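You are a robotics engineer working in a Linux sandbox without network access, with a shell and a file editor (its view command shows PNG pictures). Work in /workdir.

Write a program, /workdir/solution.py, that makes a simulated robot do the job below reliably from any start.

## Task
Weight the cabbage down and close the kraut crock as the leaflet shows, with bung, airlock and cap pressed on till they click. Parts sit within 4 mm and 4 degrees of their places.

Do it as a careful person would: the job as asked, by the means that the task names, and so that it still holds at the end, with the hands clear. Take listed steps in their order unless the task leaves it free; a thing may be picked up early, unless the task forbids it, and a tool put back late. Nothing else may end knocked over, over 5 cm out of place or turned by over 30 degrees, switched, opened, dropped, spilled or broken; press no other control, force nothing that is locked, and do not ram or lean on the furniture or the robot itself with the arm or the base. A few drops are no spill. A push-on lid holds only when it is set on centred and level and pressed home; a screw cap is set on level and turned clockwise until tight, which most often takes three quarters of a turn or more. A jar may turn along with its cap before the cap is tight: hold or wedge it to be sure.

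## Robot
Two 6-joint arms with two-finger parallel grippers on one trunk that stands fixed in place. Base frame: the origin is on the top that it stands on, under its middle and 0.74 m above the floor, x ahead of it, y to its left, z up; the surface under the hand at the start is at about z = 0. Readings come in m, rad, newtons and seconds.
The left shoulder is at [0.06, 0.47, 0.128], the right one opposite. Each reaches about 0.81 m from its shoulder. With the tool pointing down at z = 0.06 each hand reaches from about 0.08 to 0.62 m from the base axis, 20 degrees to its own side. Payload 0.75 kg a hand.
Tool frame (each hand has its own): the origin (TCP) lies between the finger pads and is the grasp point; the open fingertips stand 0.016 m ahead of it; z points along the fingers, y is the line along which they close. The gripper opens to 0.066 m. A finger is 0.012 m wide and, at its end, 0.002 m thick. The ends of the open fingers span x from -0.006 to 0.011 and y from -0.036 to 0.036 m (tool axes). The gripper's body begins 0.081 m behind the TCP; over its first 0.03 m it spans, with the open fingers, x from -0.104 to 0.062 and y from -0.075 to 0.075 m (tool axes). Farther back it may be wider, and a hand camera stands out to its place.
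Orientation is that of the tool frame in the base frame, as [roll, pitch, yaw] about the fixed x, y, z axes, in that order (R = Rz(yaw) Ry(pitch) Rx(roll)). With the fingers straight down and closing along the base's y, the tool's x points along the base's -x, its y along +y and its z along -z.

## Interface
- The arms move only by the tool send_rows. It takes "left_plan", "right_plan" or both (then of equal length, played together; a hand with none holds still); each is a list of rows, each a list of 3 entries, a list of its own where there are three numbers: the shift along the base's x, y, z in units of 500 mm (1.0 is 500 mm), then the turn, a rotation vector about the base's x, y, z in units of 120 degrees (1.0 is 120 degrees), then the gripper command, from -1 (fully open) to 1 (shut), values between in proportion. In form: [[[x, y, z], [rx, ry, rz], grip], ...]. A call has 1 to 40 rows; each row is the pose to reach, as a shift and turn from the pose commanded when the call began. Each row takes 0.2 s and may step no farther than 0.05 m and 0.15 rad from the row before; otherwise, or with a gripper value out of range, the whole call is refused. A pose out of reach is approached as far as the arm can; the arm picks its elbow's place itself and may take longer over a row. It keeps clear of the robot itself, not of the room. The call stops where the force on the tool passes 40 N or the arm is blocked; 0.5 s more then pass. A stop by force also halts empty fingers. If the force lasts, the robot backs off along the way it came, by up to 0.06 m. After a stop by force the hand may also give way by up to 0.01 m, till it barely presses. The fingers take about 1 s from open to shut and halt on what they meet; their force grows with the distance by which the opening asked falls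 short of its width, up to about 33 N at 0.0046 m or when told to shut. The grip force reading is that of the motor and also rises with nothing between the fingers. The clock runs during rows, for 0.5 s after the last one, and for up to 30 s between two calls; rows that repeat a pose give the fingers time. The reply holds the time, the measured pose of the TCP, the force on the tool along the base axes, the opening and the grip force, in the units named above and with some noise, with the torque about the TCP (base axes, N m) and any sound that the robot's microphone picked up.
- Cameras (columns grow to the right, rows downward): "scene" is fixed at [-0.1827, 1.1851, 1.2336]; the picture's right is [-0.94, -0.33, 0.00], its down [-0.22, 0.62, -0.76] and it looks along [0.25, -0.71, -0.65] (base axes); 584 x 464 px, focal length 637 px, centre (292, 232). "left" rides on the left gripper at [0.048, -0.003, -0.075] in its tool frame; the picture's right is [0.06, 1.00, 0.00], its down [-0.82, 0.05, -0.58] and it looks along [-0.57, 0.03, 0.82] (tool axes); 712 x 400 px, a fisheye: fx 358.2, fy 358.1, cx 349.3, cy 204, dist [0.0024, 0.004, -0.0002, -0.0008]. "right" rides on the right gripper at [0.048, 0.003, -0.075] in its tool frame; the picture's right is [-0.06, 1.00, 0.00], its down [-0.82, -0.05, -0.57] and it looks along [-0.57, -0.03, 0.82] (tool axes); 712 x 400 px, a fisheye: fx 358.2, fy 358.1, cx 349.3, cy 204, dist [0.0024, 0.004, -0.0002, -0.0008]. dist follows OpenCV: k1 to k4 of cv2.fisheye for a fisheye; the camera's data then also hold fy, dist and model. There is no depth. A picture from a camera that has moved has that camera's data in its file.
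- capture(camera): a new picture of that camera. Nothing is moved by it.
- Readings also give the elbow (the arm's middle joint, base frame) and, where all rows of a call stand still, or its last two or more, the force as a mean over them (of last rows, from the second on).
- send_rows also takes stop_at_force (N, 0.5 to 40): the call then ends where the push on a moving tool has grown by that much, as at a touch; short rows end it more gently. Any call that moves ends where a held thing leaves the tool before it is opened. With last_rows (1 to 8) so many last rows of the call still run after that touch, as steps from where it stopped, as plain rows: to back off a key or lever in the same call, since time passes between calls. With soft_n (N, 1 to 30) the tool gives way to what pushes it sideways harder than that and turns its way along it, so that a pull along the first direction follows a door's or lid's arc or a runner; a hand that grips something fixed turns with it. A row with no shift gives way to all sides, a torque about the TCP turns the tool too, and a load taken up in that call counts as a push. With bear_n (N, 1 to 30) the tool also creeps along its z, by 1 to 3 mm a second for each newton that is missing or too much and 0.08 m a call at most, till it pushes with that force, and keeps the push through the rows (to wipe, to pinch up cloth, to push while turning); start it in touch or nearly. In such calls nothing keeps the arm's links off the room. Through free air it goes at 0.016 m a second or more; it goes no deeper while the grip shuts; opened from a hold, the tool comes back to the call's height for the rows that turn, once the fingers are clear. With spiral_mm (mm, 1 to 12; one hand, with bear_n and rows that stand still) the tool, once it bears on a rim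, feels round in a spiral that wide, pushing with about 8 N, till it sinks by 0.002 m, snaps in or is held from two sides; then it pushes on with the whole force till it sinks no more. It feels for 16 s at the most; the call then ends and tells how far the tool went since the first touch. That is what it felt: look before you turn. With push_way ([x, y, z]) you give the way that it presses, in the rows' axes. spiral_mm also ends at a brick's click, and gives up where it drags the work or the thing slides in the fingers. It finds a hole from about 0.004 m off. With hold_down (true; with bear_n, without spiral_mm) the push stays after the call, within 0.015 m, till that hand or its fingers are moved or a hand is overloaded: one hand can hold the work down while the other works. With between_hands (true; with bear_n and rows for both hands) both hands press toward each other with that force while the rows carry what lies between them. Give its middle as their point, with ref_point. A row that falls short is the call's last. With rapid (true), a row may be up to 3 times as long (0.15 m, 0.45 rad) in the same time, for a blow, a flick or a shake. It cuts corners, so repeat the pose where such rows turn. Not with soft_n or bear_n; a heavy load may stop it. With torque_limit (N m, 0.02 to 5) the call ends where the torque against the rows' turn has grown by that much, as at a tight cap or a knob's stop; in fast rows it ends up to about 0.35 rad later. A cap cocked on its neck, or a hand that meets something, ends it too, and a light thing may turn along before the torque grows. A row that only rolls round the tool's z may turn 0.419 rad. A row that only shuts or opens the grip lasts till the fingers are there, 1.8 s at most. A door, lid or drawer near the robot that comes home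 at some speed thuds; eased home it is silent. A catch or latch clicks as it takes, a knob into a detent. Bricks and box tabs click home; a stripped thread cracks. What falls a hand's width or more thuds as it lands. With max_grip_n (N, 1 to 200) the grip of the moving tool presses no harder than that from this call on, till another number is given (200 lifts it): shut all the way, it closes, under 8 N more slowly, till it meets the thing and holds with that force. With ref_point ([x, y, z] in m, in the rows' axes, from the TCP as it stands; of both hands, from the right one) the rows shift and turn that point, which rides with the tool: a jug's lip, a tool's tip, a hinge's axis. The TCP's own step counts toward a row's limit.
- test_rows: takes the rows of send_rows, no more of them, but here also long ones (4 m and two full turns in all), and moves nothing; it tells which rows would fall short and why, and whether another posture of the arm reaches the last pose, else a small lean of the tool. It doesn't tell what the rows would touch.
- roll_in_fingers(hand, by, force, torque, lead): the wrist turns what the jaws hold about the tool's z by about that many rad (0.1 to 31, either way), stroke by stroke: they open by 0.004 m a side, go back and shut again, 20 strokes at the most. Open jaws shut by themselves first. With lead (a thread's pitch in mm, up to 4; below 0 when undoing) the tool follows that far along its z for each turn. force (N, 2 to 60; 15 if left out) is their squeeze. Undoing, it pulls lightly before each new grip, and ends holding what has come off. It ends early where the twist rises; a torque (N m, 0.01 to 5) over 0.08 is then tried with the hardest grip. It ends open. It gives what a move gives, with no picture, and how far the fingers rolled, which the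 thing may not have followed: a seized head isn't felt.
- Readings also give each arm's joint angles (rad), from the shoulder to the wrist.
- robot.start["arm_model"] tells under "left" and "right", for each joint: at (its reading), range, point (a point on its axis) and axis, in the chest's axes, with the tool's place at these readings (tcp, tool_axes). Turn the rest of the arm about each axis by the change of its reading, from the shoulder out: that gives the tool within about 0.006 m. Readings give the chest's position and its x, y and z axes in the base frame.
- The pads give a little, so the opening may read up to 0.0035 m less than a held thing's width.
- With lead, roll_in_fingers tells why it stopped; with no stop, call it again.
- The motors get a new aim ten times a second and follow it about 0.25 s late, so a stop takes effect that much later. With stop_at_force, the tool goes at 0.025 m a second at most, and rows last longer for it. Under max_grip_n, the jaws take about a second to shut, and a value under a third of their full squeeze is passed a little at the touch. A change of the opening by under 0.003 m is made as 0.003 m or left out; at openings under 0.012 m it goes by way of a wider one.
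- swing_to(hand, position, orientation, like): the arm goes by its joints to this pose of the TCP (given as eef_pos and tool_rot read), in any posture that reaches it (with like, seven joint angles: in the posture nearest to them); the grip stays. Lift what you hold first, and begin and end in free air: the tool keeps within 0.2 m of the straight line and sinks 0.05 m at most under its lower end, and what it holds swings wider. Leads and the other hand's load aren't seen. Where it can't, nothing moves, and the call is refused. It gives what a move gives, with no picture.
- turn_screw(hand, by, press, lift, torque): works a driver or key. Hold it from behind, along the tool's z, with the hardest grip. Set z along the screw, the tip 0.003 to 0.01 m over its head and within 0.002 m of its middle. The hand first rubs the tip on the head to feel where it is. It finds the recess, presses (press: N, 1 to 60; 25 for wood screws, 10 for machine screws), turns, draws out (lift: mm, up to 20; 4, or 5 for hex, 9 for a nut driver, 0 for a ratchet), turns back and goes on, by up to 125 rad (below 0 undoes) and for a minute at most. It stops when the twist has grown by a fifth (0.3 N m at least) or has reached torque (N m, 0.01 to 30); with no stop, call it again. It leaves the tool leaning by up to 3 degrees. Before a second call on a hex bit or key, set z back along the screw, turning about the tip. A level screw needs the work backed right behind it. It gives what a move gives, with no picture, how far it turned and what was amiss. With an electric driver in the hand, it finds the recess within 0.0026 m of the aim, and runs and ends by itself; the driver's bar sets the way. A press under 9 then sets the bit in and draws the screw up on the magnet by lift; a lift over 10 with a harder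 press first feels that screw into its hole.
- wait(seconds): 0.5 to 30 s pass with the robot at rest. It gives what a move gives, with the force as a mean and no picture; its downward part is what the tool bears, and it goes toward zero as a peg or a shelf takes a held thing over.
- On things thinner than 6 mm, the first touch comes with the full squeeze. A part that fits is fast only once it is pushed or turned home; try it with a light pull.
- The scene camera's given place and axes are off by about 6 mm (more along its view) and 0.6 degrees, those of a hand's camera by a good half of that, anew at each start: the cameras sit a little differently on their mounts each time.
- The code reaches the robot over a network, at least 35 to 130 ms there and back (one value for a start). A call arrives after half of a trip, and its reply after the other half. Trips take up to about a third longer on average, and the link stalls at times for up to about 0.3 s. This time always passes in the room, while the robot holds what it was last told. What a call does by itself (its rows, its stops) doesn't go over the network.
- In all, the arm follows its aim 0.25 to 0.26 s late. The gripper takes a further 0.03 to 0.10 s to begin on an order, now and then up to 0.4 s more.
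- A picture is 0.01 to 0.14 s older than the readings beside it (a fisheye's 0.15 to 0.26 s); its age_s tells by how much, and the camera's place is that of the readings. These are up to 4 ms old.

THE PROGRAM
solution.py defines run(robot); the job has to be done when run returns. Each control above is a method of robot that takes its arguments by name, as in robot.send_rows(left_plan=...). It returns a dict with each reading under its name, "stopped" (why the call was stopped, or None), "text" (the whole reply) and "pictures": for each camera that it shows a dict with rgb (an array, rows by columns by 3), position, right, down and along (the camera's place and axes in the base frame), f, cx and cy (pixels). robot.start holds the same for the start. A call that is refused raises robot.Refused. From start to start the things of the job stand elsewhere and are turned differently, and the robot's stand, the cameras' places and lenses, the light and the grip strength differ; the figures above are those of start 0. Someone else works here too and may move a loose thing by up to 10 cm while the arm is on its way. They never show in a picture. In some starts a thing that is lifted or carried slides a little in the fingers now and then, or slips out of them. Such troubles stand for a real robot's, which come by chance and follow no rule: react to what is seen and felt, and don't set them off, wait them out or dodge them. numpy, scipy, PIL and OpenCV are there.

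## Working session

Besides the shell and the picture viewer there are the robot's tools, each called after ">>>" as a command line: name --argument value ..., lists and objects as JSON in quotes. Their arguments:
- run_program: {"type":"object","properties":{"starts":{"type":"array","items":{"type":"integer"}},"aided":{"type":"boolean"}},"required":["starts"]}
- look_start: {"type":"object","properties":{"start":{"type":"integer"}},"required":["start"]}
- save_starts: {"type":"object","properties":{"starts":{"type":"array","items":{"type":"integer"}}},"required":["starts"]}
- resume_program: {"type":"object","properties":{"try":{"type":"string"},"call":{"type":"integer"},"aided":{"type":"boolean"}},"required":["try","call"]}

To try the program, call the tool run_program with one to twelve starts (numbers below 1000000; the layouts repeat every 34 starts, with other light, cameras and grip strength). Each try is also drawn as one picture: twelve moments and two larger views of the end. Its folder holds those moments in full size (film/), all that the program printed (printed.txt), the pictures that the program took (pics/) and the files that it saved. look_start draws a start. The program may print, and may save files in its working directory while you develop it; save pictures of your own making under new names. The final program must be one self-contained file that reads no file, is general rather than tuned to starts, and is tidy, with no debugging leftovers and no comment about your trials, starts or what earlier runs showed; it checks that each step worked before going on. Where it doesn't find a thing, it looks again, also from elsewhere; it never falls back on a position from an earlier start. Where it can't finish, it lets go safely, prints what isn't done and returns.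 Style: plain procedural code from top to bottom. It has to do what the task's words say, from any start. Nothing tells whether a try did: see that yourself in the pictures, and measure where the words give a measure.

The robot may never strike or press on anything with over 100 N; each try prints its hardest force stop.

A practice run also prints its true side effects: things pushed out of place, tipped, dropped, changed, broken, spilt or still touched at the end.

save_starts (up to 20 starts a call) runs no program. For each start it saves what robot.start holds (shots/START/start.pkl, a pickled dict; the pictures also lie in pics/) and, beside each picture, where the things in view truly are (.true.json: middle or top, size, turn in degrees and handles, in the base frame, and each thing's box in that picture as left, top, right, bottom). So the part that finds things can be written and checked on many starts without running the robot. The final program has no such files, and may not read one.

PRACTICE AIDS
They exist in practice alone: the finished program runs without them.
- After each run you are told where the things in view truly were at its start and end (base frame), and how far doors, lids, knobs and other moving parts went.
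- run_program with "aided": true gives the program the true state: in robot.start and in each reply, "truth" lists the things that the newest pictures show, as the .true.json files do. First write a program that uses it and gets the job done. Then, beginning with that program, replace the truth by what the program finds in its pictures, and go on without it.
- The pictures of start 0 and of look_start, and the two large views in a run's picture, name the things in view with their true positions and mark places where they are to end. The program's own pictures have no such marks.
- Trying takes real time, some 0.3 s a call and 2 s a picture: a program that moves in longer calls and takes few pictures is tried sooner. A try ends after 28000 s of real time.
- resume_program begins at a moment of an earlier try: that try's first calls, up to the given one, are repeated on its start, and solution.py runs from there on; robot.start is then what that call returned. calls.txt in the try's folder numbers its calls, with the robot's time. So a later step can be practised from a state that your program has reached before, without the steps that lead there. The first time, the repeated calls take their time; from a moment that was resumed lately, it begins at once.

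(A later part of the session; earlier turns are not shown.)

```bash
cd /workdir && cat src/10_geometry.py src/20_things.py
```

```text
from functools import cache
from types import SimpleNamespace

import cv2
import numpy as np
from scipy.linalg import block_diag
from scipy.spatial import ConvexHull
from scipy.spatial.transform import Rotation

HANDS = ("left", "right")
X, Y, Z = np.eye(3)
DEG = np.pi / 180
inv = np.linalg.inv
norm = np.linalg.norm


# ---------------------------------------------------------------- rigid motions

def turn(axis, angle=1.0):
    """Rotation matrices for the rotation vectors axis * angle."""
    vectors = np.asarray(axis, float) * np.asarray(angle, float)[..., None]
    return Rotation.from_rotvec(vectors.reshape(-1, 3)).as_matrix().reshape(vectors.shape + (3,))


def frame(rotation=np.eye(3), origin=(0, 0, 0)):
    rotation, origin = np.asarray(rotation), np.asarray(origin)
    pose = np.zeros(np.broadcast_shapes(rotation.shape[:-2], origin.shape[:-1]) + (4, 4))
    pose[..., :3, :3], pose[..., :3, 3], pose[..., 3, 3] = rotation, origin, 1
    return pose


def moved(pose, points):
    return points @ np.swapaxes(pose[..., :3, :3], -1, -2) + pose[..., None, :3, 3]


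def shifted(pose, shift):
    return frame(origin=shift) @ pose


def nudged(pose, step):
    """The pose shifted by step[:3] and turned about its own origin by step[3:]."""
    return frame(turn(step[3:]) @ pose[:3, :3], pose[:3, 3] + step[:3])


def step_to(start, goal):
    spin = Rotation.from_matrix(goal[:3, :3] @ start[:3, :3].T).as_rotvec()
    return np.r_[goal[:3, 3] - start[:3, 3], spin]


def twist(axes, point):
    """Turns a step in these axes, about this point, into one about the base frame's origin."""
    return np.block([[axes, np.cross(point, axes.T).T], [np.zeros((3, 3)), axes]])


def unit(vectors):
    return vectors / (norm(vectors, axis=-1, keepdims=True) + 1e-12)


def angle_between(a, b):
    return np.arccos(np.clip(np.sum(unit(a) * unit(b), axis=-1), -1, 1))


def spread(metres, degrees):
    """Covariance of a pose step from standard deviations of its shift and its turn."""
    return np.diag(np.r_[np.ones(3) * metres, np.ones(3) * degrees * DEG] ** 2)


# ---------------------------------------------------------------- arm kinematics

SHOULDER = {"left": frame(origin=(0.06, 0.47, 0.128)), "right": frame(origin=(0.06, -0.47, 0.128))}
UPPER_ARM, FOREARM, HAND_LENGTH = np.array([0.05955, 0, 0.3]), 0.3, 0.1997
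# The wrist stays bent one way, well away from its straight posture.
JOINT_LOW = np.array([-1.9, -1.2, 0.28, -2.6, 0.40, -2.9])
JOINT_HIGH = np.array([1.9, 1.15, 2.85, 2.6, 2.10, 2.9])


def chain(base, joints):
    """Tool pose, joint axes and points on these axes, for one or many sets of joint angles."""
    q = np.moveaxis(np.asarray(joints), -1, 0)
    waist = base[:3, :3] @ turn(Z, q[0])
    forearm = waist @ turn(Y, q[1] + q[2])
    rolled = forearm @ turn(Z, q[3])
    tool = rolled @ turn(Y, q[4]) @ turn(Z, q[5])
    elbow = base[:3, 3] + waist @ turn(Y, q[1]) @ UPPER_ARM
    wrist = elbow + FOREARM * forearm[..., 2]
    shoulder = np.broadcast_to(base[:3, 3], elbow.shape)
    axes = [waist[..., 2], waist[..., 1], waist[..., 1], forearm[..., 2], rolled[..., 1], tool[..., 2]]
    points = [shoulder, shoulder, elbow, wrist, wrist, wrist]
    return frame(tool, wrist + HAND_LENGTH * tool[..., 2]), np.stack(axes, -2), np.stack(points, -2)


def solve_chain(base, pose):
    """Joint angles for tool poses; a pose out of reach gives a straight elbow."""
    pose = inv(base) @ pose
    wrist = pose[..., :3, 3] - HAND_LENGTH * pose[..., :3, 2]
    waist = np.arctan2(wrist[..., 1], wrist[..., 0])
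    reach, upper = norm(wrist, axis=-1), norm(UPPER_ARM)
    bend = np.arccos(np.clip((reach ** 2 - upper ** 2 - FOREARM ** 2) / (2 * upper * FOREARM), -1, 1))
    offset = np.arctan2(UPPER_ARM[0], UPPER_ARM[2])
    shoulder = (np.arccos(wrist[..., 2] / reach) - offset
                - np.arctan2(FOREARM * np.sin(bend), upper + FOREARM * np.cos(bend)))
    rest = turn(Y, -shoulder - bend - offset) @ turn(Z, -waist) @ pose[..., :3, :3]
    return np.stack([waist, shoulder, bend + offset, np.arctan2(rest[..., 1, 2], rest[..., 0, 2]),
                     np.arccos(np.clip(rest[..., 2, 2], -1, 1)),
                     np.arctan2(rest[..., 2, 1], -rest[..., 2, 0])], -1)


def joint_room(joints):
    """Angle left to the nearest joint limit; negative beyond it."""
    room = np.minimum(joints - JOINT_LOW, JOINT_HIGH - joints)
    return np.minimum(room.min(-1), joints[..., 2] - JOINT_LOW[2] - 0.12)


# ---------------------------------------------------------------- solids

def tube(inner, outer, low, high):
    return np.array([inner, outer, low, high])


def hull(points):
    """A convex solid as the planes that bound it."""
    return np.unique(ConvexHull(points).equations.round(6), axis=0)


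def corners(xs, ys, zs):
    return np.array([(x, y, z) for x in xs for y in ys for z in zs])


def distance_to(solid, points):
    """Signed distance of points from a tube or a hull."""
    if solid.ndim == 2:
        return (points @ solid[:, :3].T + solid[:, 3]).max(-1)
    inner, outer, low, high = solid
    radius = np.hypot(points[..., 0], points[..., 1])
    across = np.maximum(radius - outer, inner - radius) if inner else radius - outer
    along = np.maximum(low - points[..., 2], points[..., 2] - high)
    return np.minimum(np.maximum(across, along), 0) + np.hypot(np.maximum(across, 0), np.maximum(along, 0))


def hides(solid, points, eye, margin):
    """Which sight lines from the points to the eye pass through the solid, grown by margin."""
    rays = eye - points + 1e-12
    if solid.ndim == 2:
        rate = rays @ solid[:, :3].T
        meet = (margin - points @ solid[:, :3].T - solid[:, 3]) / rate
        enter, leave = np.where(rate < 0, meet, 0).max(1), np.where(rate > 0, meet, 1).min(1)
        return np.maximum(enter, 0) < np.minimum(leave, 1)
    inner, outer, low, high = solid
    a = np.sum(rays[:, :2] ** 2, 1)
    nearest = -np.sum(rays[:, :2] * points[:, :2], 1) / a
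    miss = np.sum(points[:, :2] ** 2, 1) - a * nearest ** 2
    half, bore = (np.sqrt(np.maximum(max(r, 0) ** 2 - miss, 0) / a)
                  for r in (outer + margin, inner and inner - margin))
    ends = (np.array([[low - margin], [high + margin]]) - points[:, 2]) / rays[:, 2]
    enter = np.maximum(np.maximum(ends.min(0), nearest - half), 0)
    leave = np.minimum(np.minimum(ends.max(0), nearest + half), 1)
    return (enter < leave) & ((enter < nearest - bore) | (leave > nearest + bore))


# ---------------------------------------------------------------- edges: rows of point and tangent

def arc(radius, height, count, centre=(0, 0), start=0, end=2 * np.pi):
    a = start + (end - start) * (np.arange(count) + 0.5) / count
    return np.stack([centre[0] + radius * np.cos(a), centre[1] + radius * np.sin(a), 0 * a + height,
                     -np.sin(a), np.cos(a), 0 * a], 1)


def line(start, end, count):
    start, end = np.array(start, float), np.array(end, float)
    points = start + (end - start) * (np.arange(count)[:, None] + 0.5) / count
    return np.hstack([points, np.tile(unit(end - start), (count, 1))])


def outline(points, count):
    return np.vstack([line(a, b, count) for a, b in zip(points, np.roll(points, -1, axis=0))])


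def flanks(radius, low, high, eye):
    """The two straight edges of an upright cylinder's silhouette."""
    facing = np.arctan2(eye[1], eye[0])
    half = np.arccos(min(radius / np.hypot(eye[0], eye[1]), 1))
    count = int(np.clip((high - low) / 0.0025, 3, 14))
    sides = [radius * np.array([np.cos(a), np.sin(a), 0]) for a in (facing - half, facing + half)]
    return np.vstack([line(side + low * Z, side + high * Z, count) for side in sides])


def horizon(radius, height, eye):
    """The silhouette of a ball."""
    way = eye - height * Z
    ring = arc(radius * np.sqrt(max(1 - radius ** 2 / (way @ way), 0)), radius ** 2 / norm(way), int(14 + 800 * radius))
    rotation = turn(unit(np.cross(Z, way)), angle_between(Z, way))
    return np.hstack([ring[:, :3] @ rotation.T + height * Z, ring[:, 3:] @ rotation.T])


# ---------------------------------------------------------------- what the things look like

def shape(solids, rings=(), cylinders=(), edges=(), balls=(), size=0):
    """Solids give occlusion and clearance; rings, edges and the silhouettes of cylinders and balls show in a picture."""
    edges = np.vstack([np.zeros((0, 6)), *(arc(radius, height, int(14 + 800 * radius)) for radius, height in rings), *edges])
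    return SimpleNamespace(solids=solids, edges=edges, cylinders=cylinders, balls=balls, skin=edges[::3, :3],
                           extent=norm(edges[:, :3], axis=1).max(initial=size))


def box(half_x, half_y, low, high):
    return hull(corners((-half_x, half_x), (-half_y, half_y), (low, high)))


def box_edges(half_x, half_y, low, high):
    top = corners((-half_x, half_x), (-half_y, half_y), (high,))[[0, 1, 3, 2]]
    bottom = top - (high - low) * Z
    return [outline(top, 12), outline(bottom, 12)] + [line(a, b, int(200 * (high - low)) + 1) for a, b in zip(bottom, top)]


def leaflet_shape():
    board = np.array([(-0.21, -0.0965, 0.002), (0.21, -0.0965, 0.002), (0.21, 0.038, 0.265), (-0.21, 0.038, 0.265)])
    return shape([hull(np.vstack([board, board + 0.01 * Y]))], edges=[outline(board, 30)])


def follower_shape():
    holes = [arc(0.0023, 0.007, 6, radius * turn(Z, k * 2 * np.pi / count)[:2, 0])
             for count, radius in ((12, 0.044), (6, 0.025)) for k in range(count)]
    return shape([tube(0, 0.058, 0, 0.007), tube(0, 0.0078, 0, 0.043)],
                 [(0.0573, 0.0072), (0.058, 0.0006), (0.006, 0.043)], [(0.0078, 0.010, 0.039)], holes)


def weight_shape():
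    edges = [outline([(-0.0172, 0.0279, 0.0327), (0.0172, 0.0279, 0.0327),
                      (0.0172, 0.039, 0.0327), (-0.0172, 0.039, 0.0327)], 6)]
    for z in (0.0014, 0.0179):
        edges += [arc(0.0573, z, 36, start=0.045, end=np.pi - 0.045), arc(0.0109, z, 8, start=0.24, end=np.pi - 0.24)]
        edges += [line((side * 0.0109, 0.0026, z), (side * 0.0572, 0.0026, z), 10) for side in (1, -1)]
    rim = 0.0573 * turn(Z, np.linspace(0.045, np.pi - 0.045, 19))[..., 0]
    return shape([hull(np.vstack([rim, rim + 0.0179 * Z])), hull(corners((-0.0172, 0.0172), (0.0279, 0.039), (0, 0.0327)))],
                 edges=edges)


def fingers_shape(width):
    edges = []
    for side in (1, -1):
        near, far, back, outer, outer_back = (
            (x, side * (width / 2 + y), z) for x, y, z in ((0.0095, 0, 0.0161), (-0.0016, 0, 0.0163), (-0.016, 0.0034, -0.03),
                                                           (0.0108, 0.0053, 0.0056), (0.0162, 0.0154, -0.02)))
        edges += [line(near, far, 8)[1:-1], line(far, back, 16)[1:], line(outer, outer_back, 16)[1:]]
    return shape([], edges=edges)


SHAPES = {
    "crock": shape([tube(0, 0.0702, 0.003, 0.0667), tube(0.0625, 0.0702, 0.003, 0.1218),
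                    tube(0.0625, 0.078, 0.1158, 0.1218), tube(0.075, 0.078, 0.1158, 0.1315)],
                   [(0.078, 0.131), (0.075, 0.1317), (0.0625, 0.1218), (0.0625, 0.0667), (0.0779, 0.1158)]
                   + [(0.0702, z) for z in (0.0215, 0.025, 0.0953, 0.0988)], [(0.0702, 0.01, 0.11)]),
    "follower": follower_shape(),
    "weight": weight_shape(),
    "gasket": shape([tube(0.0632, 0.0725, 0, 0.0038)], [(r, z) for r in (0.0632, 0.0725) for z in (0, 0.0038)]),
    "lid": shape([tube(0.0121, 0.0718, 0.0063, 0.0126), tube(0.0121, 0.0205, 0.002, 0.0365)],
                 [(0.072, 0.0126), (0.0718, 0.0063), (0.0206, 0.036), (0.0141, 0.0365), (0.0121, 0.0073)],
                 [(0.0205, 0.017, 0.033)]),
    "bung": shape([tube(0.0067, 0.0159, 0.014, 0.0278), tube(0.0067, 0.0117, 0, 0.0278)],
                  [(0.0159, 0.0278), (0.0159, 0.014), (0.0067, 0.0278), (0.0104, 0)],
                  [(0.0159, 0.015, 0.027), (0.0117, 0.004, 0.012)]),
    "airlock": shape([tube(0, 0.0175, 0.027, 0.082), tube(0, 0.0046, 0.002, 0.082)],
                     [(0.0175, 0.082), (0.0177, 0.027), (0.0035, 0), (0.0175, 0.0512), (0.0175, 0.0531)],
                     [(0.0175, 0.03, 0.08), (0.0046, 0.006, 0.024)]),
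    "float": shape([tube(0, 0.0109, 0, 0.0328)], [(0.0105, 0.0327), (0.0109, 0)], [(0.0109, 0.002, 0.03)]),
    "cap": shape([tube(0, 0.0209, 0, 0.012)], [(0.021, 0.012), (0.0209, 0)], [(0.0209, 0.002, 0.01)]),
    "block": shape([box(0.06, 0.03, 0, 0.03)], edges=box_edges(0.06, 0.03, 0, 0.03)),
    "rest": shape([box(0.08, 0.0435, 0, 0.005), box(0.08, 0.039, 0, 0.0158)], edges=box_edges(0.08, 0.0435, 0, 0.005)[:2]
                  + [line((-0.078, y, 0.0158), (0.078, y, 0.0158), 14) for y in (-0.038, -0.032, 0.032, 0.038)]),
    "salt box": shape([box(0.065, 0.055, 0, 0.11), box(0.069, 0.059, 0.102, 0.11)],
                      edges=box_edges(0.065, 0.055, 0, 0.102)[1:] + box_edges(0.069, 0.059, 0.102, 0.11)[:2]),
    "tamper": shape([tube(0, 0.04, 0, 0.08), tube(0, 0.0155, 0, 0.25), tube(0, 0.02, 0.215, 0.25)], [(0.04, 0.002)],
                    [(0.04, 0.005, 0.04), (0.04, 0.04, 0.065), (0.0158, 0.1, 0.15), (0.0158, 0.15, 0.205)],
                    balls=[(0.022, 0.231)], size=0.253),
    "cabbage": shape([hull(0.07 * Z + (0.079, 0.079, 0.07) * Rotation.create_group("I").apply(unit(X + 0.3 * Y + 0.1 * Z)))],
                     balls=[(0.0725, 0.068)], size=0.14),
    "leaflet": leaflet_shape(),
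    "trunk": shape([tube(0, 0.05, 0, 0.12), hull(np.vstack([corners((-0.03, 0.03), (-0.03, 0.03), (0.1,)),
                                                            corners((-0.2, -0.1), (-0.03, 0.03), (0.6,))]))], [(0.2, 0.6)]),
    "arm base": shape([tube(0, 0.115, 0, 0.025), tube(0, 0.09, 0, 0.15)], [(0.09, 0.15)]),
}

# Parts that are open at their foot: the radius of the wall, and their length.
CUPS = {"float": (0.0098, 0.0327), "cap": (0.0197, 0.012)}

# Where a part is pinched: its width there, the points in its frame (best first), and how far up the pads these may lie.
HOLDS = {"follower": (0.0156, [(0, 0, 0.030)], (0.012,)),
         "weight": (0.012, [(0, 0.0335, 0.027)], (0.006, 0.004)),
         "gasket": (0.0093, [(0, 0.0678, 0.0035)], (0.0055, 0.0025, 0.0018, 0.001)),
         "lid": (0.041, [(0, 0, 0.027)], (0.010, 0.006)),
         "bung": (0.032, [(0, 0, 0.022), (0, 0, 0.018)], (0.006, 0.004)),
         "airlock": (0.035, [(0, 0, z) for z in (0.055, 0.046, 0.038, 0.064, 0.073)], (0.011, 0.007)),
         "float": (0.022, [(0, 0, 0.028)], (0.005,)),
         "cap": (0.042, [(0, 0, 0.008)], (0.005, 0.003))}
```

```bash
cd /workdir && cat src/30_hand.py src/35_vision.py
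```

```text
# ---------------------------------------------------------------- the robot's own shape

OPEN = 0.066
MOUNT = {"left": frame(turn((-0.49023, -0.46170, 1.45984)), (0.04822, -0.00281, -0.07504)),
         "right": frame(turn((-0.46881, -0.49813, 1.57469)), (0.04797, 0.00305, -0.07359))}
# Sections of a finger from its tip back: z, least and greatest x, inner and outer face.
FINGER = np.array([[0.0163, -0.0016, 0.0095, 0.0000, 0.0020],
                   [0.0110, -0.0034, 0.0104, 0.0004, 0.0039],
                   [0.0056, -0.0053, 0.0113, 0.0008, 0.0058],
                   [-0.0050, -0.0090, 0.0135, 0.0016, 0.0105],
                   [-0.0125, -0.0115, 0.0152, 0.0022, 0.0137],
                   [-0.0200, -0.0140, 0.0170, 0.0027, 0.0170],
                   [-0.0350, -0.0195, 0.0250, 0.0038, 0.0235],
                   [-0.0500, -0.0270, 0.0320, 0.0050, 0.0270],
                   [-0.0700, -0.0240, 0.0240, 0.0060, 0.0270]])
# Balls (x, y, z, radius) that cover the rail, the two camera housings and the wrist.
PALM = np.array([(0, y, -0.088, 0.024) for y in np.linspace(-0.06, 0.06, 7)]
                + [(0.048, 0, -0.078, 0.015), (0.03, 0, -0.085, 0.012), (-0.055, 0, -0.122, 0.018),
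                   (-0.092, -0.01, -0.11, 0.029), (-0.092, 0.01, -0.11, 0.029),
                   (-0.01, 0, -0.125, 0.036), (-0.005, 0, -0.16, 0.04), (0, 0, -0.2, 0.042)])


def finger_corners(width, side):
    return np.array([(x, side * (width / 2 + y), z)
                     for z, *section in FINGER for x in section[:2] for y in section[2:]])


@cache
def finger_solids(width):
    return [hull(finger_corners(width, side)) for side in (1, -1)]


def arm_balls(hand, joints):
    """Centres and radii of balls that cover the arm and the hand, without the fingers."""
    tool, _, points = chain(base(hand), joints)
    shoulder, elbow, wrist = (points[..., [k], :] for k in (1, 2, 3))
    along = np.linspace(0.15, 1, 6)[:, None]
    centres = [moved(tool, PALM[:, :3]), shoulder + (elbow - shoulder) * along, wrist + (elbow - wrist) * along]
    return np.concatenate(centres, -2), np.r_[PALM[:, 3], [0.04] * 12]


def other(hand):
    return HANDS[1 - HANDS.index(hand)]


# ---------------------------------------------------------------- what is known, and how well
# The arms' joint offsets, the cameras' mounts and the things' poses are unknowns of one
# least-squares problem, which takes in every sighting of a thing in a hand's picture.

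world = SimpleNamespace()


def unknown(prior, **more):
    """Six more unknowns with this prior covariance."""
    first = len(world.covariance)
    world.covariance = block_diag(world.covariance, prior)
    world.unknowns.append(SimpleNamespace(value=np.zeros(6), weight=inv(prior), slot=slice(first, first + 6), **more))
    return world.unknowns[-1]


def site(anchor, prior, holder=None):
    """An uncertain pose near the anchor, in the base frame or in the holder's tool frame."""
    return unknown(prior, anchor=anchor, holder=holder)


def local_error(read):
    """What the joint offsets leave unexplained near one posture."""
    return unknown(np.diag(np.square([0.0005, 0.0006, 0.0006, 0.0015, 0.0015, 0.0015])), near=read)


def begin(robot):
    vars(world).update(robot=robot, arms={}, things={}, sightings=[], unknowns=[], covariance=np.zeros((0, 0)),
                       headroom=0.25, clicks=0, lost={}, placed=[])
    for hand in HANDS:
        world.arms[hand] = SimpleNamespace(
            offsets=unknown(np.diag((np.array([0.7, 0.7, 0.7, 2.5, 2.5, 2.5]) * DEG) ** 2)),
            base=site(SHOULDER[hand], spread(0.004, 0.7)), mount=site(MOUNT[hand], spread(0.0025, 0.25), hand),
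            local=local_error(np.zeros(6)), opening=OPEN, load=None, mishaps=np.zeros((0, 6)))
        add_thing(hand + " arm's base", "arm base", frame(origin=SHOULDER[hand][:3, 3] * (1, 1, 0)))
    add_thing("trunk", "trunk", frame())
    take_readings(robot.start)


def take_readings(reply):
    world.clicks += any(sound in str(reply.get("heard")) for sound in ("snap", "click"))
    for hand, arm in world.arms.items():
        rotation = Rotation.from_euler("xyz", reply[hand + "_tool_rot"]).as_matrix()
        arm.read = solve_chain(SHOULDER[hand], frame(rotation, reply[hand + "_eef_pos"]))
        arm.width, arm.squeeze = reply[hand + "_width"], reply[hand + "_grasp_force"]
        arm.force = np.array(reply[hand + "_contact_force"])


def add_thing(name, kind, pose, prior=spread(0.01, 5)):
    world.things[name] = SimpleNamespace(name=name, kind=kind, shape=SHAPES[kind], site=site(pose, prior))
    return world.things[name]


def resite(thing, pose, prior):
    """Start afresh on where a thing stands; what earlier sightings taught about the arms is kept."""
    thing.site = site(pose, prior)


def joints(hand, arms=None):
    """The true joint angles: the readings corrected by the calibration."""
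    arm = (arms or world.arms)[hand]
    return arm.read + arm.offsets.value + arm.local.value


def own_pose(place):
    return nudged(place.anchor, place.value)


def base(hand):
    return own_pose(world.arms[hand].base)


def tool_at(hand, posture):
    return chain(base(hand), posture)[0]


def joints_for(hand, pose):
    return solve_chain(base(hand), pose)


def tool(hand):
    return tool_at(hand, joints(hand))


def pose_of(thing):
    return (tool(thing.site.holder) if thing.site.holder else np.eye(4)) @ own_pose(thing.site)


def locate(place, arms):
    """A site's pose in the base frame, and how it moves with each unknown."""
    slopes, parent = np.zeros((6, len(world.covariance))), np.eye(4)
    if place.holder:
        arm = arms[place.holder]
        parent, axes, points = chain(base(place.holder), joints(place.holder, arms))
        slopes[:, arm.base.slot] = twist(np.eye(3), points[0])
        slopes[:, arm.offsets.slot] = slopes[:, arm.local.slot] = np.hstack([np.cross(points, axes), axes]).T
    pose = parent @ own_pose(place)
    slopes[:, place.slot] = twist(parent[:3, :3], pose[:3, 3])
    return pose, slopes


def seen_from(hand, place, arms):
    """A site's pose in a camera's frame, and how it moves with each unknown."""
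    camera, camera_slopes = locate(arms[hand].mount, arms)
    pose, slopes = locate(place, arms)
    return inv(camera) @ pose, inv(twist(camera[:3, :3], pose[:3, 3])) @ (slopes - camera_slopes)


def residual(sighting):
    """By how many standard deviations a sighting differs from what is known, and the slopes of that."""
    pose, slopes = seen_from(sighting.hand, sighting.site, sighting.arms)
    return sighting.target - sighting.root @ step_to(sighting.pose, pose), sighting.root @ slopes


def correct(step):
    for block in world.unknowns:
        block.value = block.value + step[block.slot]


def take_in(sighting):
    """One Kalman step for a new sighting."""
    miss, slopes = residual(sighting)
    gain = world.covariance @ slopes.T @ inv(slopes @ world.covariance @ slopes.T + np.eye(6))
    world.covariance = world.covariance - gain @ (slopes @ world.covariance)
    world.sightings.append(sighting)
    correct(gain @ miss)


def calibrate():
    """A Gauss-Newton step on all unknowns; sightings that disagree with the rest lose their weight."""
    if world.sightings:
        misses, slopes = map(np.array, zip(*map(residual, world.sightings)))
        trust = 1 / np.sqrt(1 + np.sum(misses ** 2, 1, keepdims=True) / 16)
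        misses, slopes = np.concatenate(trust * misses), np.concatenate(trust[..., None] * slopes)
        prior = block_diag(*(block.weight for block in world.unknowns))
        world.covariance = inv(prior + slopes.T @ slopes)
        correct(world.covariance @ (slopes.T @ misses - prior @ np.concatenate([block.value for block in world.unknowns])))


# ---------------------------------------------------------------- pictures

DICE = np.random.default_rng(0)


def arms_now():
    return {hand: SimpleNamespace(**vars(arm)) for hand, arm in world.arms.items()}


def develop(hand, shot):
    """A picture with its edge maps and with the state of both arms."""
    for arm in world.arms.values():
        if np.abs(arm.read - arm.local.near).max() > 0.15:
            arm.local = local_error(arm.read)
    image = cv2.GaussianBlur(shot["rgb"].astype(np.float32), (0, 0), 0.7)
    image += 0.6 * (image - image.mean(2, keepdims=True))
    across, down = (cv2.Sobel(image, -1, *order, scale=0.125) for order in ((1, 0), (0, 1)))
    xx, xy, yy = (np.sum(a * b, 2) for a, b in ((across, across), (across, down), (down, down)))
    steep = [np.sqrt(np.abs(xx * c * c + 2 * xy * c * s + yy * s * s))
             for c, s in turn(Z, np.arange(8) * np.pi / 8)[:, :2, 0].astype(np.float32)]
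    clear = [np.maximum(steep[k] - steep[k - 4], 0) for k in range(8)]
    edginess = np.array([255 * cv2.GaussianBlur(edge / (edge + 10), (0, 0), 1) for edge in clear]).astype(np.uint8)
    return SimpleNamespace(hand=hand, rgb=shot["rgb"], image=image, edginess=edginess, dist=shot["dist"],
                           focal=np.array([shot["f"], shot["fy"]]), centre=np.array([shot["cx"], shot["cy"]]),
                           arms=arms_now())


def look(hand):
    return develop(hand, world.robot.capture(camera=hand)["pictures"][hand])


def camera_of(picture):
    return locate(picture.arms[picture.hand].mount, picture.arms)[0]


def project(picture, points):
    """Pixels of points in the camera's frame."""
    radius = np.hypot(points[..., 0], points[..., 1]) + 1e-12
    angle = np.arctan2(radius, points[..., 2])
    bent = angle * np.polyval([*picture.dist[::-1], 1], angle ** 2)
    return points[..., :2] * (bent / radius)[..., None] * picture.focal + picture.centre


def rays_of(picture, pixels):
    """Sight lines of pixels in the camera's frame."""
    offset = (pixels - picture.centre) / picture.focal
    angle = bent = norm(offset, axis=-1, keepdims=True)
    for _ in range(3):
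        angle = bent / np.polyval([*picture.dist[::-1], 1], angle ** 2)
    return np.concatenate([unit(offset) * np.sin(angle), np.cos(angle)], -1)


def sample(image, pixels):
    flat = pixels.reshape(len(pixels), -1, 2).astype(np.float32)
    values = cv2.remap(image, flat[..., 0], flat[..., 1], cv2.INTER_LINEAR, borderMode=cv2.BORDER_REPLICATE)
    return values.reshape(pixels.shape[:-1] + image.shape[2:])


def in_view(picture, points, apart_from=None):
    """Which points (camera's frame) lie in the picture, hidden neither by the robot nor by another opaque thing."""
    pixels = project(picture, points)
    free = np.all((pixels > 3) & (pixels < np.array(picture.rgb.shape[1::-1]) - 4), 1)
    camera = camera_of(picture)
    points, eye = moved(camera, points), camera[:3, 3]
    ways, ranges = unit(points - eye), norm(points - eye, axis=1)

    def passing(centre, radius):
        along = np.clip(ways @ (centre - eye), 0, ranges)
        return free & (along * (along - 2 * ways @ (centre - eye)) + np.sum((centre - eye) ** 2) < radius ** 2)

    bodies = [(tool_at(hand, joints(hand, picture.arms)), finger_solids(round(arm.width, 3)), 0.1, 0.002)
              for hand, arm in picture.arms.items() if apart_from is None or apart_from.kind != "fingers"]
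    bodies += [(pose_of(thing), thing.shape.solids, thing.shape.extent + 0.01, 0.001)
               for thing in world.things.values() if thing is not apart_from and thing.kind != "airlock"]
    for pose, solids, extent, margin in bodies:
        near = passing(pose[:3, 3], extent)
        local = moved(inv(pose), np.vstack([points[near], eye]))
        for solid in solids if near.any() else ():
            if distance_to(solid, local[-1]) > margin:
                free[near] &= ~hides(solid, local[:-1], local[-1], margin)
    for centre, radius in zip(*arm_balls(other(picture.hand), joints(other(picture.hand), picture.arms))):
        free &= ~passing(centre, radius)
    return free


# ---------------------------------------------------------------- fitting a shape's edges to a picture

def facing_edges(form, pose):
    """The edges that a shape shows at this pose in the camera's frame."""
    eye = inv(pose)[:3, 3]
    edges = np.vstack([form.edges] + [flanks(*cylinder, eye) for cylinder in form.cylinders])
    for solid in form.solids:
        edges = edges[~hides(solid, edges[:, :3], eye, -0.0005)]
    return np.vstack([edges] + [horizon(*ball, eye) for ball in form.balls])


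def drawn(picture, edges, pose):
    """Pixels and normals of edge points, and how far these shift along the normals with a step of the pose."""
    points = moved(pose, edges[:, :3])
    pixels = project(picture, points)
    rates = (project(picture, points[:, None] + 1e-6 * np.eye(3)) - pixels[:, None]) / 1e-6
    tangents = unit(np.einsum("nk,nkp->np", edges[:, 3:] @ pose[:3, :3].T, rates))
    normals = tangents[:, ::-1] * (1, -1)
    rates = np.einsum("nkp,np->nk", rates, normals)
    return pixels, normals, np.hstack([rates, np.cross(points - pose[:3, 3], rates)])


def find_edges(picture, pixels, normals, reach):
    """Distance along each normal to the likeliest edge of the picture, and a weight for its clearness."""
    steps = np.arange(-reach - 1, reach + 1.1, 0.5)
    probes = pixels[:, None] + normals[:, None] * steps[:, None]
    aside = normals[:, None, ::-1] * (1, -1)
    before, on, after = (sample(picture.image, probes + k * aside) for k in (-1, 0, 1))
    profile = (before + on + after) / 3
    steep = norm(profile[:, 2:] - profile[:, :-2], axis=2)
    clear = np.maximum(steep - norm(after - before, axis=2)[:, 1:-1] / 2, 0)[:, 1:-1]
    peaks = (steep[:, 1:-1] >= steep[:, 2:]) & (steep[:, 1:-1] > steep[:, :-2])
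    best = np.argmax(peaks * np.sqrt(clear) * np.exp(-(steps[2:-2] / reach) ** 2), 1)
    each = np.arange(len(pixels))
    a, b, c = (steep[each, best + k] for k in range(3))
    strength = (peaks * clear)[each, best]
    return (steps[2:-2][best] + np.clip(0.25 * (a - c) / np.minimum(a - 2 * b + c, -1e-6), -0.3, 0.3),
            strength ** 2 / (strength ** 2 + 7 ** 2))


def likely_poses(picture, edges, expected, covariance):
    """The poses within the uncertainty at which most edges agree, the best one first."""
    pixels, _, slopes = drawn(picture, edges, expected)
    middle = edges[:, :3].mean(0, keepdims=True)
    point = moved(expected, middle)
    centre = project(picture, point)[0]
    rates = (project(picture, point + 1e-6 * np.eye(3)) - centre).T / 1e-6
    rates = np.hstack([rates, np.cross(point - expected[:3, 3], rates)])
    scatter = rates @ covariance @ rates.T
    gain = covariance @ rates.T @ inv(scatter)
    reach = int(min(3.5 * np.sqrt(np.linalg.eigvalsh(scatter)[-1]) + 3, 150))
    shifts = np.stack(np.meshgrid(*[np.arange(-reach, reach + 1)] * 2), -1)
    penalty = 0.004 * np.sum(shifts @ inv(scatter + np.eye(2)) * shifts, -1, dtype=np.float32)

    def placed(step, shift):
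        for _ in range(3):
            step = step + gain @ (centre + shift - project(picture, moved(nudged(expected, step), middle))[0])
        return nudged(expected, step)

    # Shifts across the picture are searched in full; size and turn are sampled.
    rest = covariance - gain @ rates @ covariance
    count = int(min(3 * np.mean(np.sum(slopes @ rest * slopes, 1)), 40))
    edginess, scored = np.pad(picture.edginess, ((0, 0), (reach, reach), (reach, reach))), []
    for step in [np.zeros(6), *DICE.multivariate_normal(np.zeros(6), 1.5 * rest, count, check_valid="ignore")]:
        pixels, normals, _ = drawn(picture, edges, placed(step, 0))
        pixels = np.clip(np.round(pixels).astype(int), 0, np.array(picture.rgb.shape[1::-1]) - 1)
        ways = np.round(np.arctan2(normals[:, 1], normals[:, 0]) * 8 / np.pi).astype(int) % 8
        patches = [edginess[way, v:v + 2 * reach + 1, u:u + 2 * reach + 1] for (u, v), way in zip(pixels, ways)]
        score = np.mean(patches, 0, dtype=np.float32) / 255 - penalty
        scored.append((score.max(), placed(step, shifts.reshape(-1, 2)[score.argmax()])))
    return [pose for _, pose in sorted(scored, key=lambda pair: -pair[0])]


def shown_edges(picture, thing, pose):
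    """The thing's edges that the picture should show, and their share of all that face the camera."""
    facing = facing_edges(thing.shape, pose)
    edges = facing[in_view(picture, moved(pose, facing[:, :3]), thing)]
    return edges, len(edges) / max(len(facing), 1) * (len(edges) > 12)


def refine(picture, thing, pose, expected, covariance):
    """Draw a pose onto the picture's edges; gives a sighting."""
    weight = inv(covariance)
    for reach in (4, 3, 2, 1.5, 1.5):
        if reach in (4, 2):
            edges, share = shown_edges(picture, thing, pose)
            if share < 0.15:
                return None
        pixels, normals, slopes = drawn(picture, edges, pose)
        gaps, clearness = find_edges(picture, pixels, normals, reach)
        step = np.zeros(6)
        for width in reach * np.array([1, 0.6, 0.4, 0.3]):
            trust = clearness / (1 + ((gaps - slopes @ step) / width) ** 2) / (0.4 * reach) ** 2
            step = np.linalg.solve(weight + slopes.T * trust @ slopes,
                                   slopes.T @ (trust * gaps) - weight @ step_to(expected, pose))
        start, pose = pose, nudged(pose, step)
    # Blur and glare make things look a little larger or smaller, and rounded edges move with the light.
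    size = norm(pixels - pixels.mean(0), axis=1).mean()
    depth = np.r_[pose[:3, 3] * 0.2 / size, 0, 0, 0]
    rows = np.linalg.qr(np.sqrt(trust)[:, None] * np.column_stack([slopes, gaps]), mode="r")[:6]
    blur = rows[:, :6] @ (np.outer(depth, depth) + spread(0.00015, 10 / size)) @ rows[:, :6].T
    rows = np.linalg.solve(np.linalg.cholesky(np.eye(6) + blur), rows)
    surprise = step_to(expected, pose)
    return SimpleNamespace(hand=picture.hand, arms=picture.arms, site=thing.site, pose=start,
                           root=rows[:, :6], target=rows[:, 6], found=pose, pixels=pixels, share=share,
                           quality=np.mean(clearness * np.exp(-((gaps - slopes @ step) / 0.9) ** 2)),
                           surprise=surprise @ weight @ surprise)


def fit(picture, thing, expected, covariance):
    """The best fit of a thing near its expected pose; None if too little of it is in view."""
    edges, share = shown_edges(picture, thing, expected)
    if share < 0.15:
        return None
    fits = [refine(picture, thing, pose, expected, covariance)
            for pose in likely_poses(picture, edges, expected, covariance)[:3]]
    return max(filter(None, fits), key=lambda sighting: sighting.quality, default=None)


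def sight(picture, thing):
    """Fit a thing where the present knowledge expects it."""
    expected, slopes = seen_from(picture.hand, thing.site, picture.arms)
    return fit(picture, thing, expected, slopes @ world.covariance @ slopes.T + spread(0.0005, 0.5))


def accept(sighting):
    """Take a convincing sighting into the calibration."""
    good = sighting is not None and sighting.quality > 0.33 and sighting.surprise < 40
    if good:
        take_in(sighting)
    return good


def rehearse(thing, pictures):
    """How well the thing at its present site fits each picture, and where; what is known stays as it was."""
    kept, covariance, values = len(world.sightings), world.covariance, [block.value for block in world.unknowns]
    sightings = (sight(picture, thing) for picture in pictures)
    qualities = np.array([sighting.quality if accept(sighting) else 0.2 for sighting in sightings])
    pose, world.sightings, world.covariance = own_pose(thing.site), world.sightings[:kept], covariance
    for block, value in zip(world.unknowns, values):
        block.value = value
    return qualities, pose


def observe(hand, *wanted):
    """Take a picture and fit the wanted things and other parts near by; gives those that were seen."""
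    picture = look(hand)
    eye = camera_of(picture)[:3, 3]
    others = [thing for thing in world.things.values() if thing.kind in ("crock", *HOLDS)
              and not any(thing is first for first in wanted) and norm(pose_of(thing)[:3, 3] - eye) < 0.4]
    seen = []
    for thing in [*wanted, *others]:
        sighting = sight(picture, thing)
        if sighting and sighting.share > (0.15 if any(thing is first for first in wanted) else 0.5) and accept(sighting):
            seen.append(thing.name)
    calibrate()
    return seen
```

```bash
cd /workdir && cat src/40_motion.py src/45_cameras.py
```

```text
# ---------------------------------------------------------------- clearance

def room_around(points, radii=0, skip=()):
    """Distance of balls from the table, from its surroundings and from every thing that is not in a hand."""
    room = np.minimum(points - (-0.2, -0.69, 0), (0.74, 0.72, 1) - points).min(-1)
    for thing in world.things.values():
        if not thing.site.holder and not any(thing is skipped for skipped in skip):
            pose = pose_of(thing)
            local = (points - pose[:3, 3]) @ pose[:3, :3]
            near = np.sum(local ** 2, -1) < (thing.shape.extent + 0.09) ** 2
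            for solid in thing.shape.solids:
                room[near] = np.minimum(room[near], distance_to(solid, local[near]))
    return room - radii


def finger_points(width):
    return np.vstack([finger_corners(width, 1), finger_corners(width, -1)])


def arm_room(hand, postures, skip=()):
    """Room around the arm and the palm: from things, and from its own upper arm and base."""
    centres, radii = arm_balls(hand, postures)
    palm, upper_arm = centres[..., :len(PALM), :], centres[..., None, len(PALM):len(PALM) + 6, :]
    own = np.minimum(norm(palm[..., None, :] - upper_arm, axis=-1).min(-1) - 0.04,
                     distance_to(tube(0, 0.113, -0.13, 0.045), palm - SHOULDER[hand][:3, 3])) - PALM[:, 3]
    outer = np.r_[:len(PALM), len(PALM) + 3:len(radii)]
    return np.minimum(room_around(centres[..., outer, :], radii[outer], skip).min(-1), own.min(-1))


def load_points(hand):
    load = world.arms[hand].load
    return moved(own_pose(load.site), load.shape.skin) if load else np.zeros((1, 3))


def room_between_arms(hand, postures, other_posture):
    def balls(side, posture):
        centres, radii = arm_balls(side, posture)
        ends = np.vstack([corners((0,), (-0.03, 0.03), (0, -0.04)), load_points(side)[::4]])
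        return (np.concatenate([centres, moved(tool_at(side, posture), ends)], -2),
                np.r_[radii, 0.02, 0.032, 0.02, 0.032, [0.01] * (len(ends) - 4)])

    (mine, radii), (theirs, their_radii) = balls(hand, postures), balls(other(hand), other_posture)
    return (norm(mine[..., None, :] - theirs, axis=-1) - radii[:, None] - their_radii).min((-1, -2))


def rooms(hand, postures, avoid=()):
    """Per posture, the room around the arm, the fingers and the load, from the other arm, and over things not yet found."""
    tools = tool_at(hand, postures)
    fingers, load, palm = (moved(tools, points) for points in (finger_points(world.arms[hand].width), load_points(hand), PALM[:, :3]))
    between = np.min([room_between_arms(hand, postures, posture) for posture in avoid or [joints(other(hand))]], 0)
    heights = np.concatenate([fingers[..., 2], load[..., 2], palm[..., 2] - PALM[:, 3]], -1)
    return np.stack([arm_room(hand, postures), room_around(fingers).min(-1), room_around(load).min(-1),
                     between - 0.02, heights.min(-1) - world.headroom], -1)


# ---------------------------------------------------------------- moving

# Per joint: the lag that friction causes, the sag per metre of lever, and the give per newton metre.
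PLAY = np.array([0.0025, 0.008, 0.004, 0.0015, 0.0025, 0.001])
SAG = np.array([0, 0.04, 0.025, 0.085, 0.04, 0])
GIVE = np.array([0, 0.0022, 0.0022, 0.01, 0.006, 0])
REST = np.array([0, -0.45, 1.5, 0, 1.9, 0])


class Trouble(Exception):
    """A step that did not work out."""


def lever(hand, read, along):
    """How far a point on the tool's axis rises with each joint."""
    tool_pose, axes, points = chain(SHOULDER[hand], read)
    return np.cross(axes, tool_pose[:3, 3] + along * tool_pose[:3, 2] - points)[:, 2]


def send(hand, aims, **options):
    """Play joint aims, one to a row; gives the last reply."""
    arm, aims = world.arms[hand], list(aims)
    while aims:
        start, rows = chain(SHOULDER[hand], arm.aim)[0], []
        while aims and len(rows) < 40 and (not rows or norm(rows[-1][1]) < 1.3):
            arm.aim = aims.pop(0)
            step = step_to(start, chain(SHOULDER[hand], arm.aim)[0])
            rows.append([(step[:3] / 0.5).tolist(), (step[3:] / (120 * DEG)).tolist(), 1 - 2 * arm.opening / OPEN])
        reply = world.robot.send_rows(**{hand + "_plan": rows}, **options)
        take_readings(reply)
        if reply["stopped"] or "out of reach" in reply["text"]:
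            resume(hand)
            raise Trouble(f"the {hand} arm was stopped: {reply['stopped'] or 'out of reach'}")
    return reply


def resume(hand):
    """Command the arm to where it stands, so that its aim is known again."""
    arm = world.arms[hand]
    arm.aim, arm.lead, arm.bias = arm.read + SAG * lever(hand, arm.read, -0.1), np.zeros(6), np.zeros(6)
    pose = chain(SHOULDER[hand], arm.aim)[0]
    take_readings(world.robot.swing_to(hand=hand, position=pose[:3, 3].tolist(),
                                       orientation=Rotation.from_matrix(pose[:3, :3]).as_euler("xyz").tolist()))


def follow(hand, postures, push=None):
    """Move through true postures, aiming beyond them by what sag, friction and a downward push take."""
    arm, aims, start = world.arms[hand], [], joints(hand)
    error, lead, last = start - arm.read, arm.lead, start
    for posture in postures:
        lead = lead + (np.sign(posture - last) * PLAY - lead) * np.minimum(np.abs(posture - last) / 0.004, 1)
        offset = SAG * lever(hand, posture - error, -0.1) - (push or 0) * GIVE * lever(hand, posture - error, 0.01)
        aims.append(posture - error + offset + lead + arm.bias)
        last = posture
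    reply = send(hand, aims + aims[-1:])
    if push is None:
        # A joint that moved lags by its friction; what else is off goes into the bias.
        lag = arm.aim - arm.read - offset - arm.bias
        held = np.abs(joints(hand) - start) < 0.003
        lead = np.where(held, np.clip(lag, -PLAY, PLAY), lead)
        arm.bias = np.clip(arm.bias + 0.35 * (lag - lead), -0.015, 0.015)
    arm.lead = lead
    return reply


def eased(count):
    share = np.arange(1, count + 1)[:, None] / count
    return share ** 2 * (3 - 2 * share)


def row_count(steps, pace):
    return int(1.5 * max(norm(steps[..., :3], axis=-1).max() / pace, norm(steps[..., 3:], axis=-1).max() / 0.125)) + 1


def glide(hand, goal, pace=0.012, push=None):
    """Move the tool in a straight line; pace is in metres a row."""
    start = tool(hand)
    step = step_to(start, goal)
    postures = joints_for(hand, np.array([nudged(start, part) for part in step * eased(row_count(step, pace))]))
    if joint_room(postures).min() < min(joint_room(joints(hand)), 0) - 0.1:
        raise Trouble(f"the {hand} arm can't go straight there")
    return follow(hand, postures, push)


def settle(hand, goal, tolerance=0.001):
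    """Bring the tool to rest at the goal."""
    for _ in range(5):
        miss = step_to(tool(hand), goal)
        if norm(miss[:3] * (1, 1, 0.5)) < tolerance and norm(miss[3:]) < 12 * tolerance:
            break
        glide(hand, goal)


def leg_is_free(hand, start, end, tight_ends=(0, -1)):
    """A joint move is free if it keeps a good distance, or near a tight end at least that end's."""
    count = int(np.abs((end - start) * (0.6, 0.6, 0.5, 0.25, 0.25, 0.12)).sum() / 0.012) + 3
    postures = np.linspace(start, end, count)
    room, tips = rooms(hand, postures), tool_at(hand, postures)[:, :3, 3]
    needed = [room[k] - 0.003 + 0.15 * norm(tips - tips[k], axis=1)[:, None] for k in tight_ends]
    return bool(np.all(room > np.minimum(np.min(needed, 0), 0.025)))


def exits(hand, posture):
    """Postures one free leg away: upward, back along the fingers, or with the arm drawn in."""
    pose = tool_at(hand, posture)
    inward = unit((base(hand)[:3, 3] - pose[:3, 3]) * (1, 1, 0))
    shifts = [up * Z + back * inward for up in (0.04, 0.1, 0.17, 0.25) for back in (0, 0.06, 0.13, -0.06)]
    shifts += [up * Z - back * pose[:3, 2] for up in (0, 0.03) for back in (0.02, 0.05)] + [0.02 * Z]
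    found = [joints_for(hand, shifted(pose, shift)) for shift in shifts]
    found += [posture + (0, -a, b, 0, 0, 0) for a in (0.2, 0.45, 0.7) for b in (-0.3, 0, 0.3)]
    return [q for q in found if joint_room(q) > -0.05 and leg_is_free(hand, posture, q, tight_ends=(0,))]


def route(hand, goal):
    """Corners of a free joint path to the goal, grown from both ends toward the open; None if there is none."""
    head, tail = [joints(hand)], [goal]
    if leg_is_free(hand, head[0], goal):
        return head + tail
    for _ in range(3):
        firsts, lasts = [head[-1]] + exits(hand, head[-1]), [tail[0]] + exits(hand, tail[0])
        for a, b in sorted(((a, b) for a in firsts for b in lasts),
                           key=lambda pair: norm(np.diff([head[-1], *pair, tail[0]], axis=0)[:, :3], axis=1).sum()):
            if leg_is_free(hand, a, b):
                path = head + [a, b] + tail
                return [q for k, q in enumerate(path) if k == 0 or norm(q - path[k - 1]) > 1e-6]
        head.append(firsts[np.minimum(rooms(hand, np.array(firsts)), 0.15).sum(1).argmax()])
        tail.insert(0, lasts[np.minimum(rooms(hand, np.array(lasts)), 0.15).sum(1).argmax()])
    return None


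def sweep(hand, path):
    """Move along a joint path, easing in and out at each corner."""
    postures = []
    for start, end in zip(path, path[1:]):
        poses = tool_at(hand, np.linspace(start, end, 9))
        steps = np.array([step_to(a, b) for a, b in zip(poses, poses[1:])]) * 8
        postures += list(start + (end - start) * eased(row_count(steps, 0.025 if world.arms[hand].load else 0.038)))
    return follow(hand, postures + postures[-1:])


def is_at_rest(hand):
    return np.abs(joints(hand) - REST).max() < 0.1


def travel(hand, goal):
    """Move to a posture; if need be, the other arm makes way."""
    path = route(hand, goal)
    if not path and not is_at_rest(other(hand)):
        retreat = route(other(hand), REST)
        if retreat:
            sweep(other(hand), retreat)
            path = route(hand, goal)
    if not path:
        raise Trouble(f"the {hand} arm finds no free way")
    sweep(hand, path)


def rest(hand):
    if not is_at_rest(hand):
        travel(hand, REST)


def grip(hand, opening, **options):
    """Set the fingers' opening and give them time to get there."""
    arm = world.arms[hand]
    arm.opening = opening
    return send(hand, [arm.aim] * 4, **options)


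# ---------------------------------------------------------------- placing the cameras

def viewpoints(hand, target, distance, elevation, azimuth, roll, off_axis):
    """Tool poses whose camera sees the target from the given sides, off_axis from the tool's z."""
    sight_line = turn(Z, azimuth) @ turn(Y, np.pi / 2 + np.asarray(elevation)) @ turn(Z, roll)
    rotation = sight_line @ turn(Y, off_axis)
    eye = target - sight_line[..., 2] * np.asarray(distance)[..., None]
    return frame(rotation, eye - rotation @ MOUNT[hand][:3, 3])


def views_of(hand, target, distances, elevations, avoid=()):
    """Free postures from which the hand's camera sees the target, clear of the other arm's postures."""
    count = 3000
    poses = viewpoints(hand, target, DICE.uniform(*distances, count), DICE.uniform(*elevations, count) * DEG,
                       DICE.uniform(-np.pi, np.pi, count), DICE.uniform(-np.pi, np.pi, count), np.full(count, 22 * DEG))
    postures = joints_for(hand, poses)
    postures = postures[joint_room(postures) > 0.05]
    return postures[is_clear(hand, postures, target, avoid)]


def is_free(hand, postures, avoid):
    return rooms(hand, postures, avoid).min(-1) > 0.026


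def is_clear(hand, postures, target, avoid):
    """Which postures are free, with nothing between the camera and the target."""
    avoid = avoid or [joints(other(hand))]
    eyes = moved(tool_at(hand, postures), MOUNT[hand][None, :3, 3])
    sight_lines = eyes + (target - eyes) * np.linspace(0, 0.6, 8)[:, None]
    clear = is_free(hand, postures, avoid) & (room_around(sight_lines).min(-1) > 0.005)
    for posture in avoid:
        centres, radii = arm_balls(other(hand), posture)
        clear &= np.all(norm(sight_lines[..., None, :] - centres, axis=-1) > radii + 0.02, axis=(-1, -2))
    return clear


def go_to_any(hand, postures):
    """Travel to the first of these postures that the arm finds a way to; tells whether there was one."""
    for posture in postures[:4]:
        path = route(hand, posture)
        if path:
            sweep(hand, path)
            return True
    return False


def tour(hand, target, count, distances, elevations):
    """Visit postures that see the target and differ as much as may be; yields at each."""
    postures, taken = views_of(hand, target, distances, elevations), [joints(hand)]
    for _ in range(count):
        novelty = norm((postures[:, None] - taken) * (2, 2, 2, 2, 2, 0.7), axis=2).min(1)
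        if go_to_any(hand, postures[np.argsort(-novelty)]):
            taken.append(joints(hand))
            yield


def study(hand, count, *things):
    """Measure things from several sides, which also calibrates the arm; tells how often the first was seen."""
    target = moved(pose_of(things[0]), things[0].shape.skin).mean(0)
    return sum(things[0].name in observe(hand, *things) for _ in tour(hand, target, count, (0.22, 0.34), (30, 85)))


def watch(hand, target, elevations, avoid):
    """Put the idle hand's camera where it sees the target while the other arm works."""
    pose = inv(tool(hand) @ MOUNT[hand]) @ np.r_[target, 1]
    eye = (tool(hand) @ MOUNT[hand])[:3, 3]
    if (abs(pose[0]) < 0.15 * pose[2] and -0.4 < pose[1] / pose[2] < 0 and pose[2] < 0.33
            and elevations[0] - 8 < 90 - angle_between(eye - target, Z) / DEG < elevations[1] + 8
            and is_clear(hand, joints(hand)[None], target, avoid)[0]):
        return True
    postures = views_of(hand, target, (0.19, 0.3), elevations, [*avoid, joints(other(hand))])
    tools = tool_at(hand, postures)
    costs = 10 * norm(tools[:, :3, 3] - target, axis=1) - tools[:, 2, 0] * 0.3 + 0.05 / joint_room(postures)
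    if go_to_any(hand, postures[np.argsort(costs)]):
        return True
    rest(hand)
    return False
```

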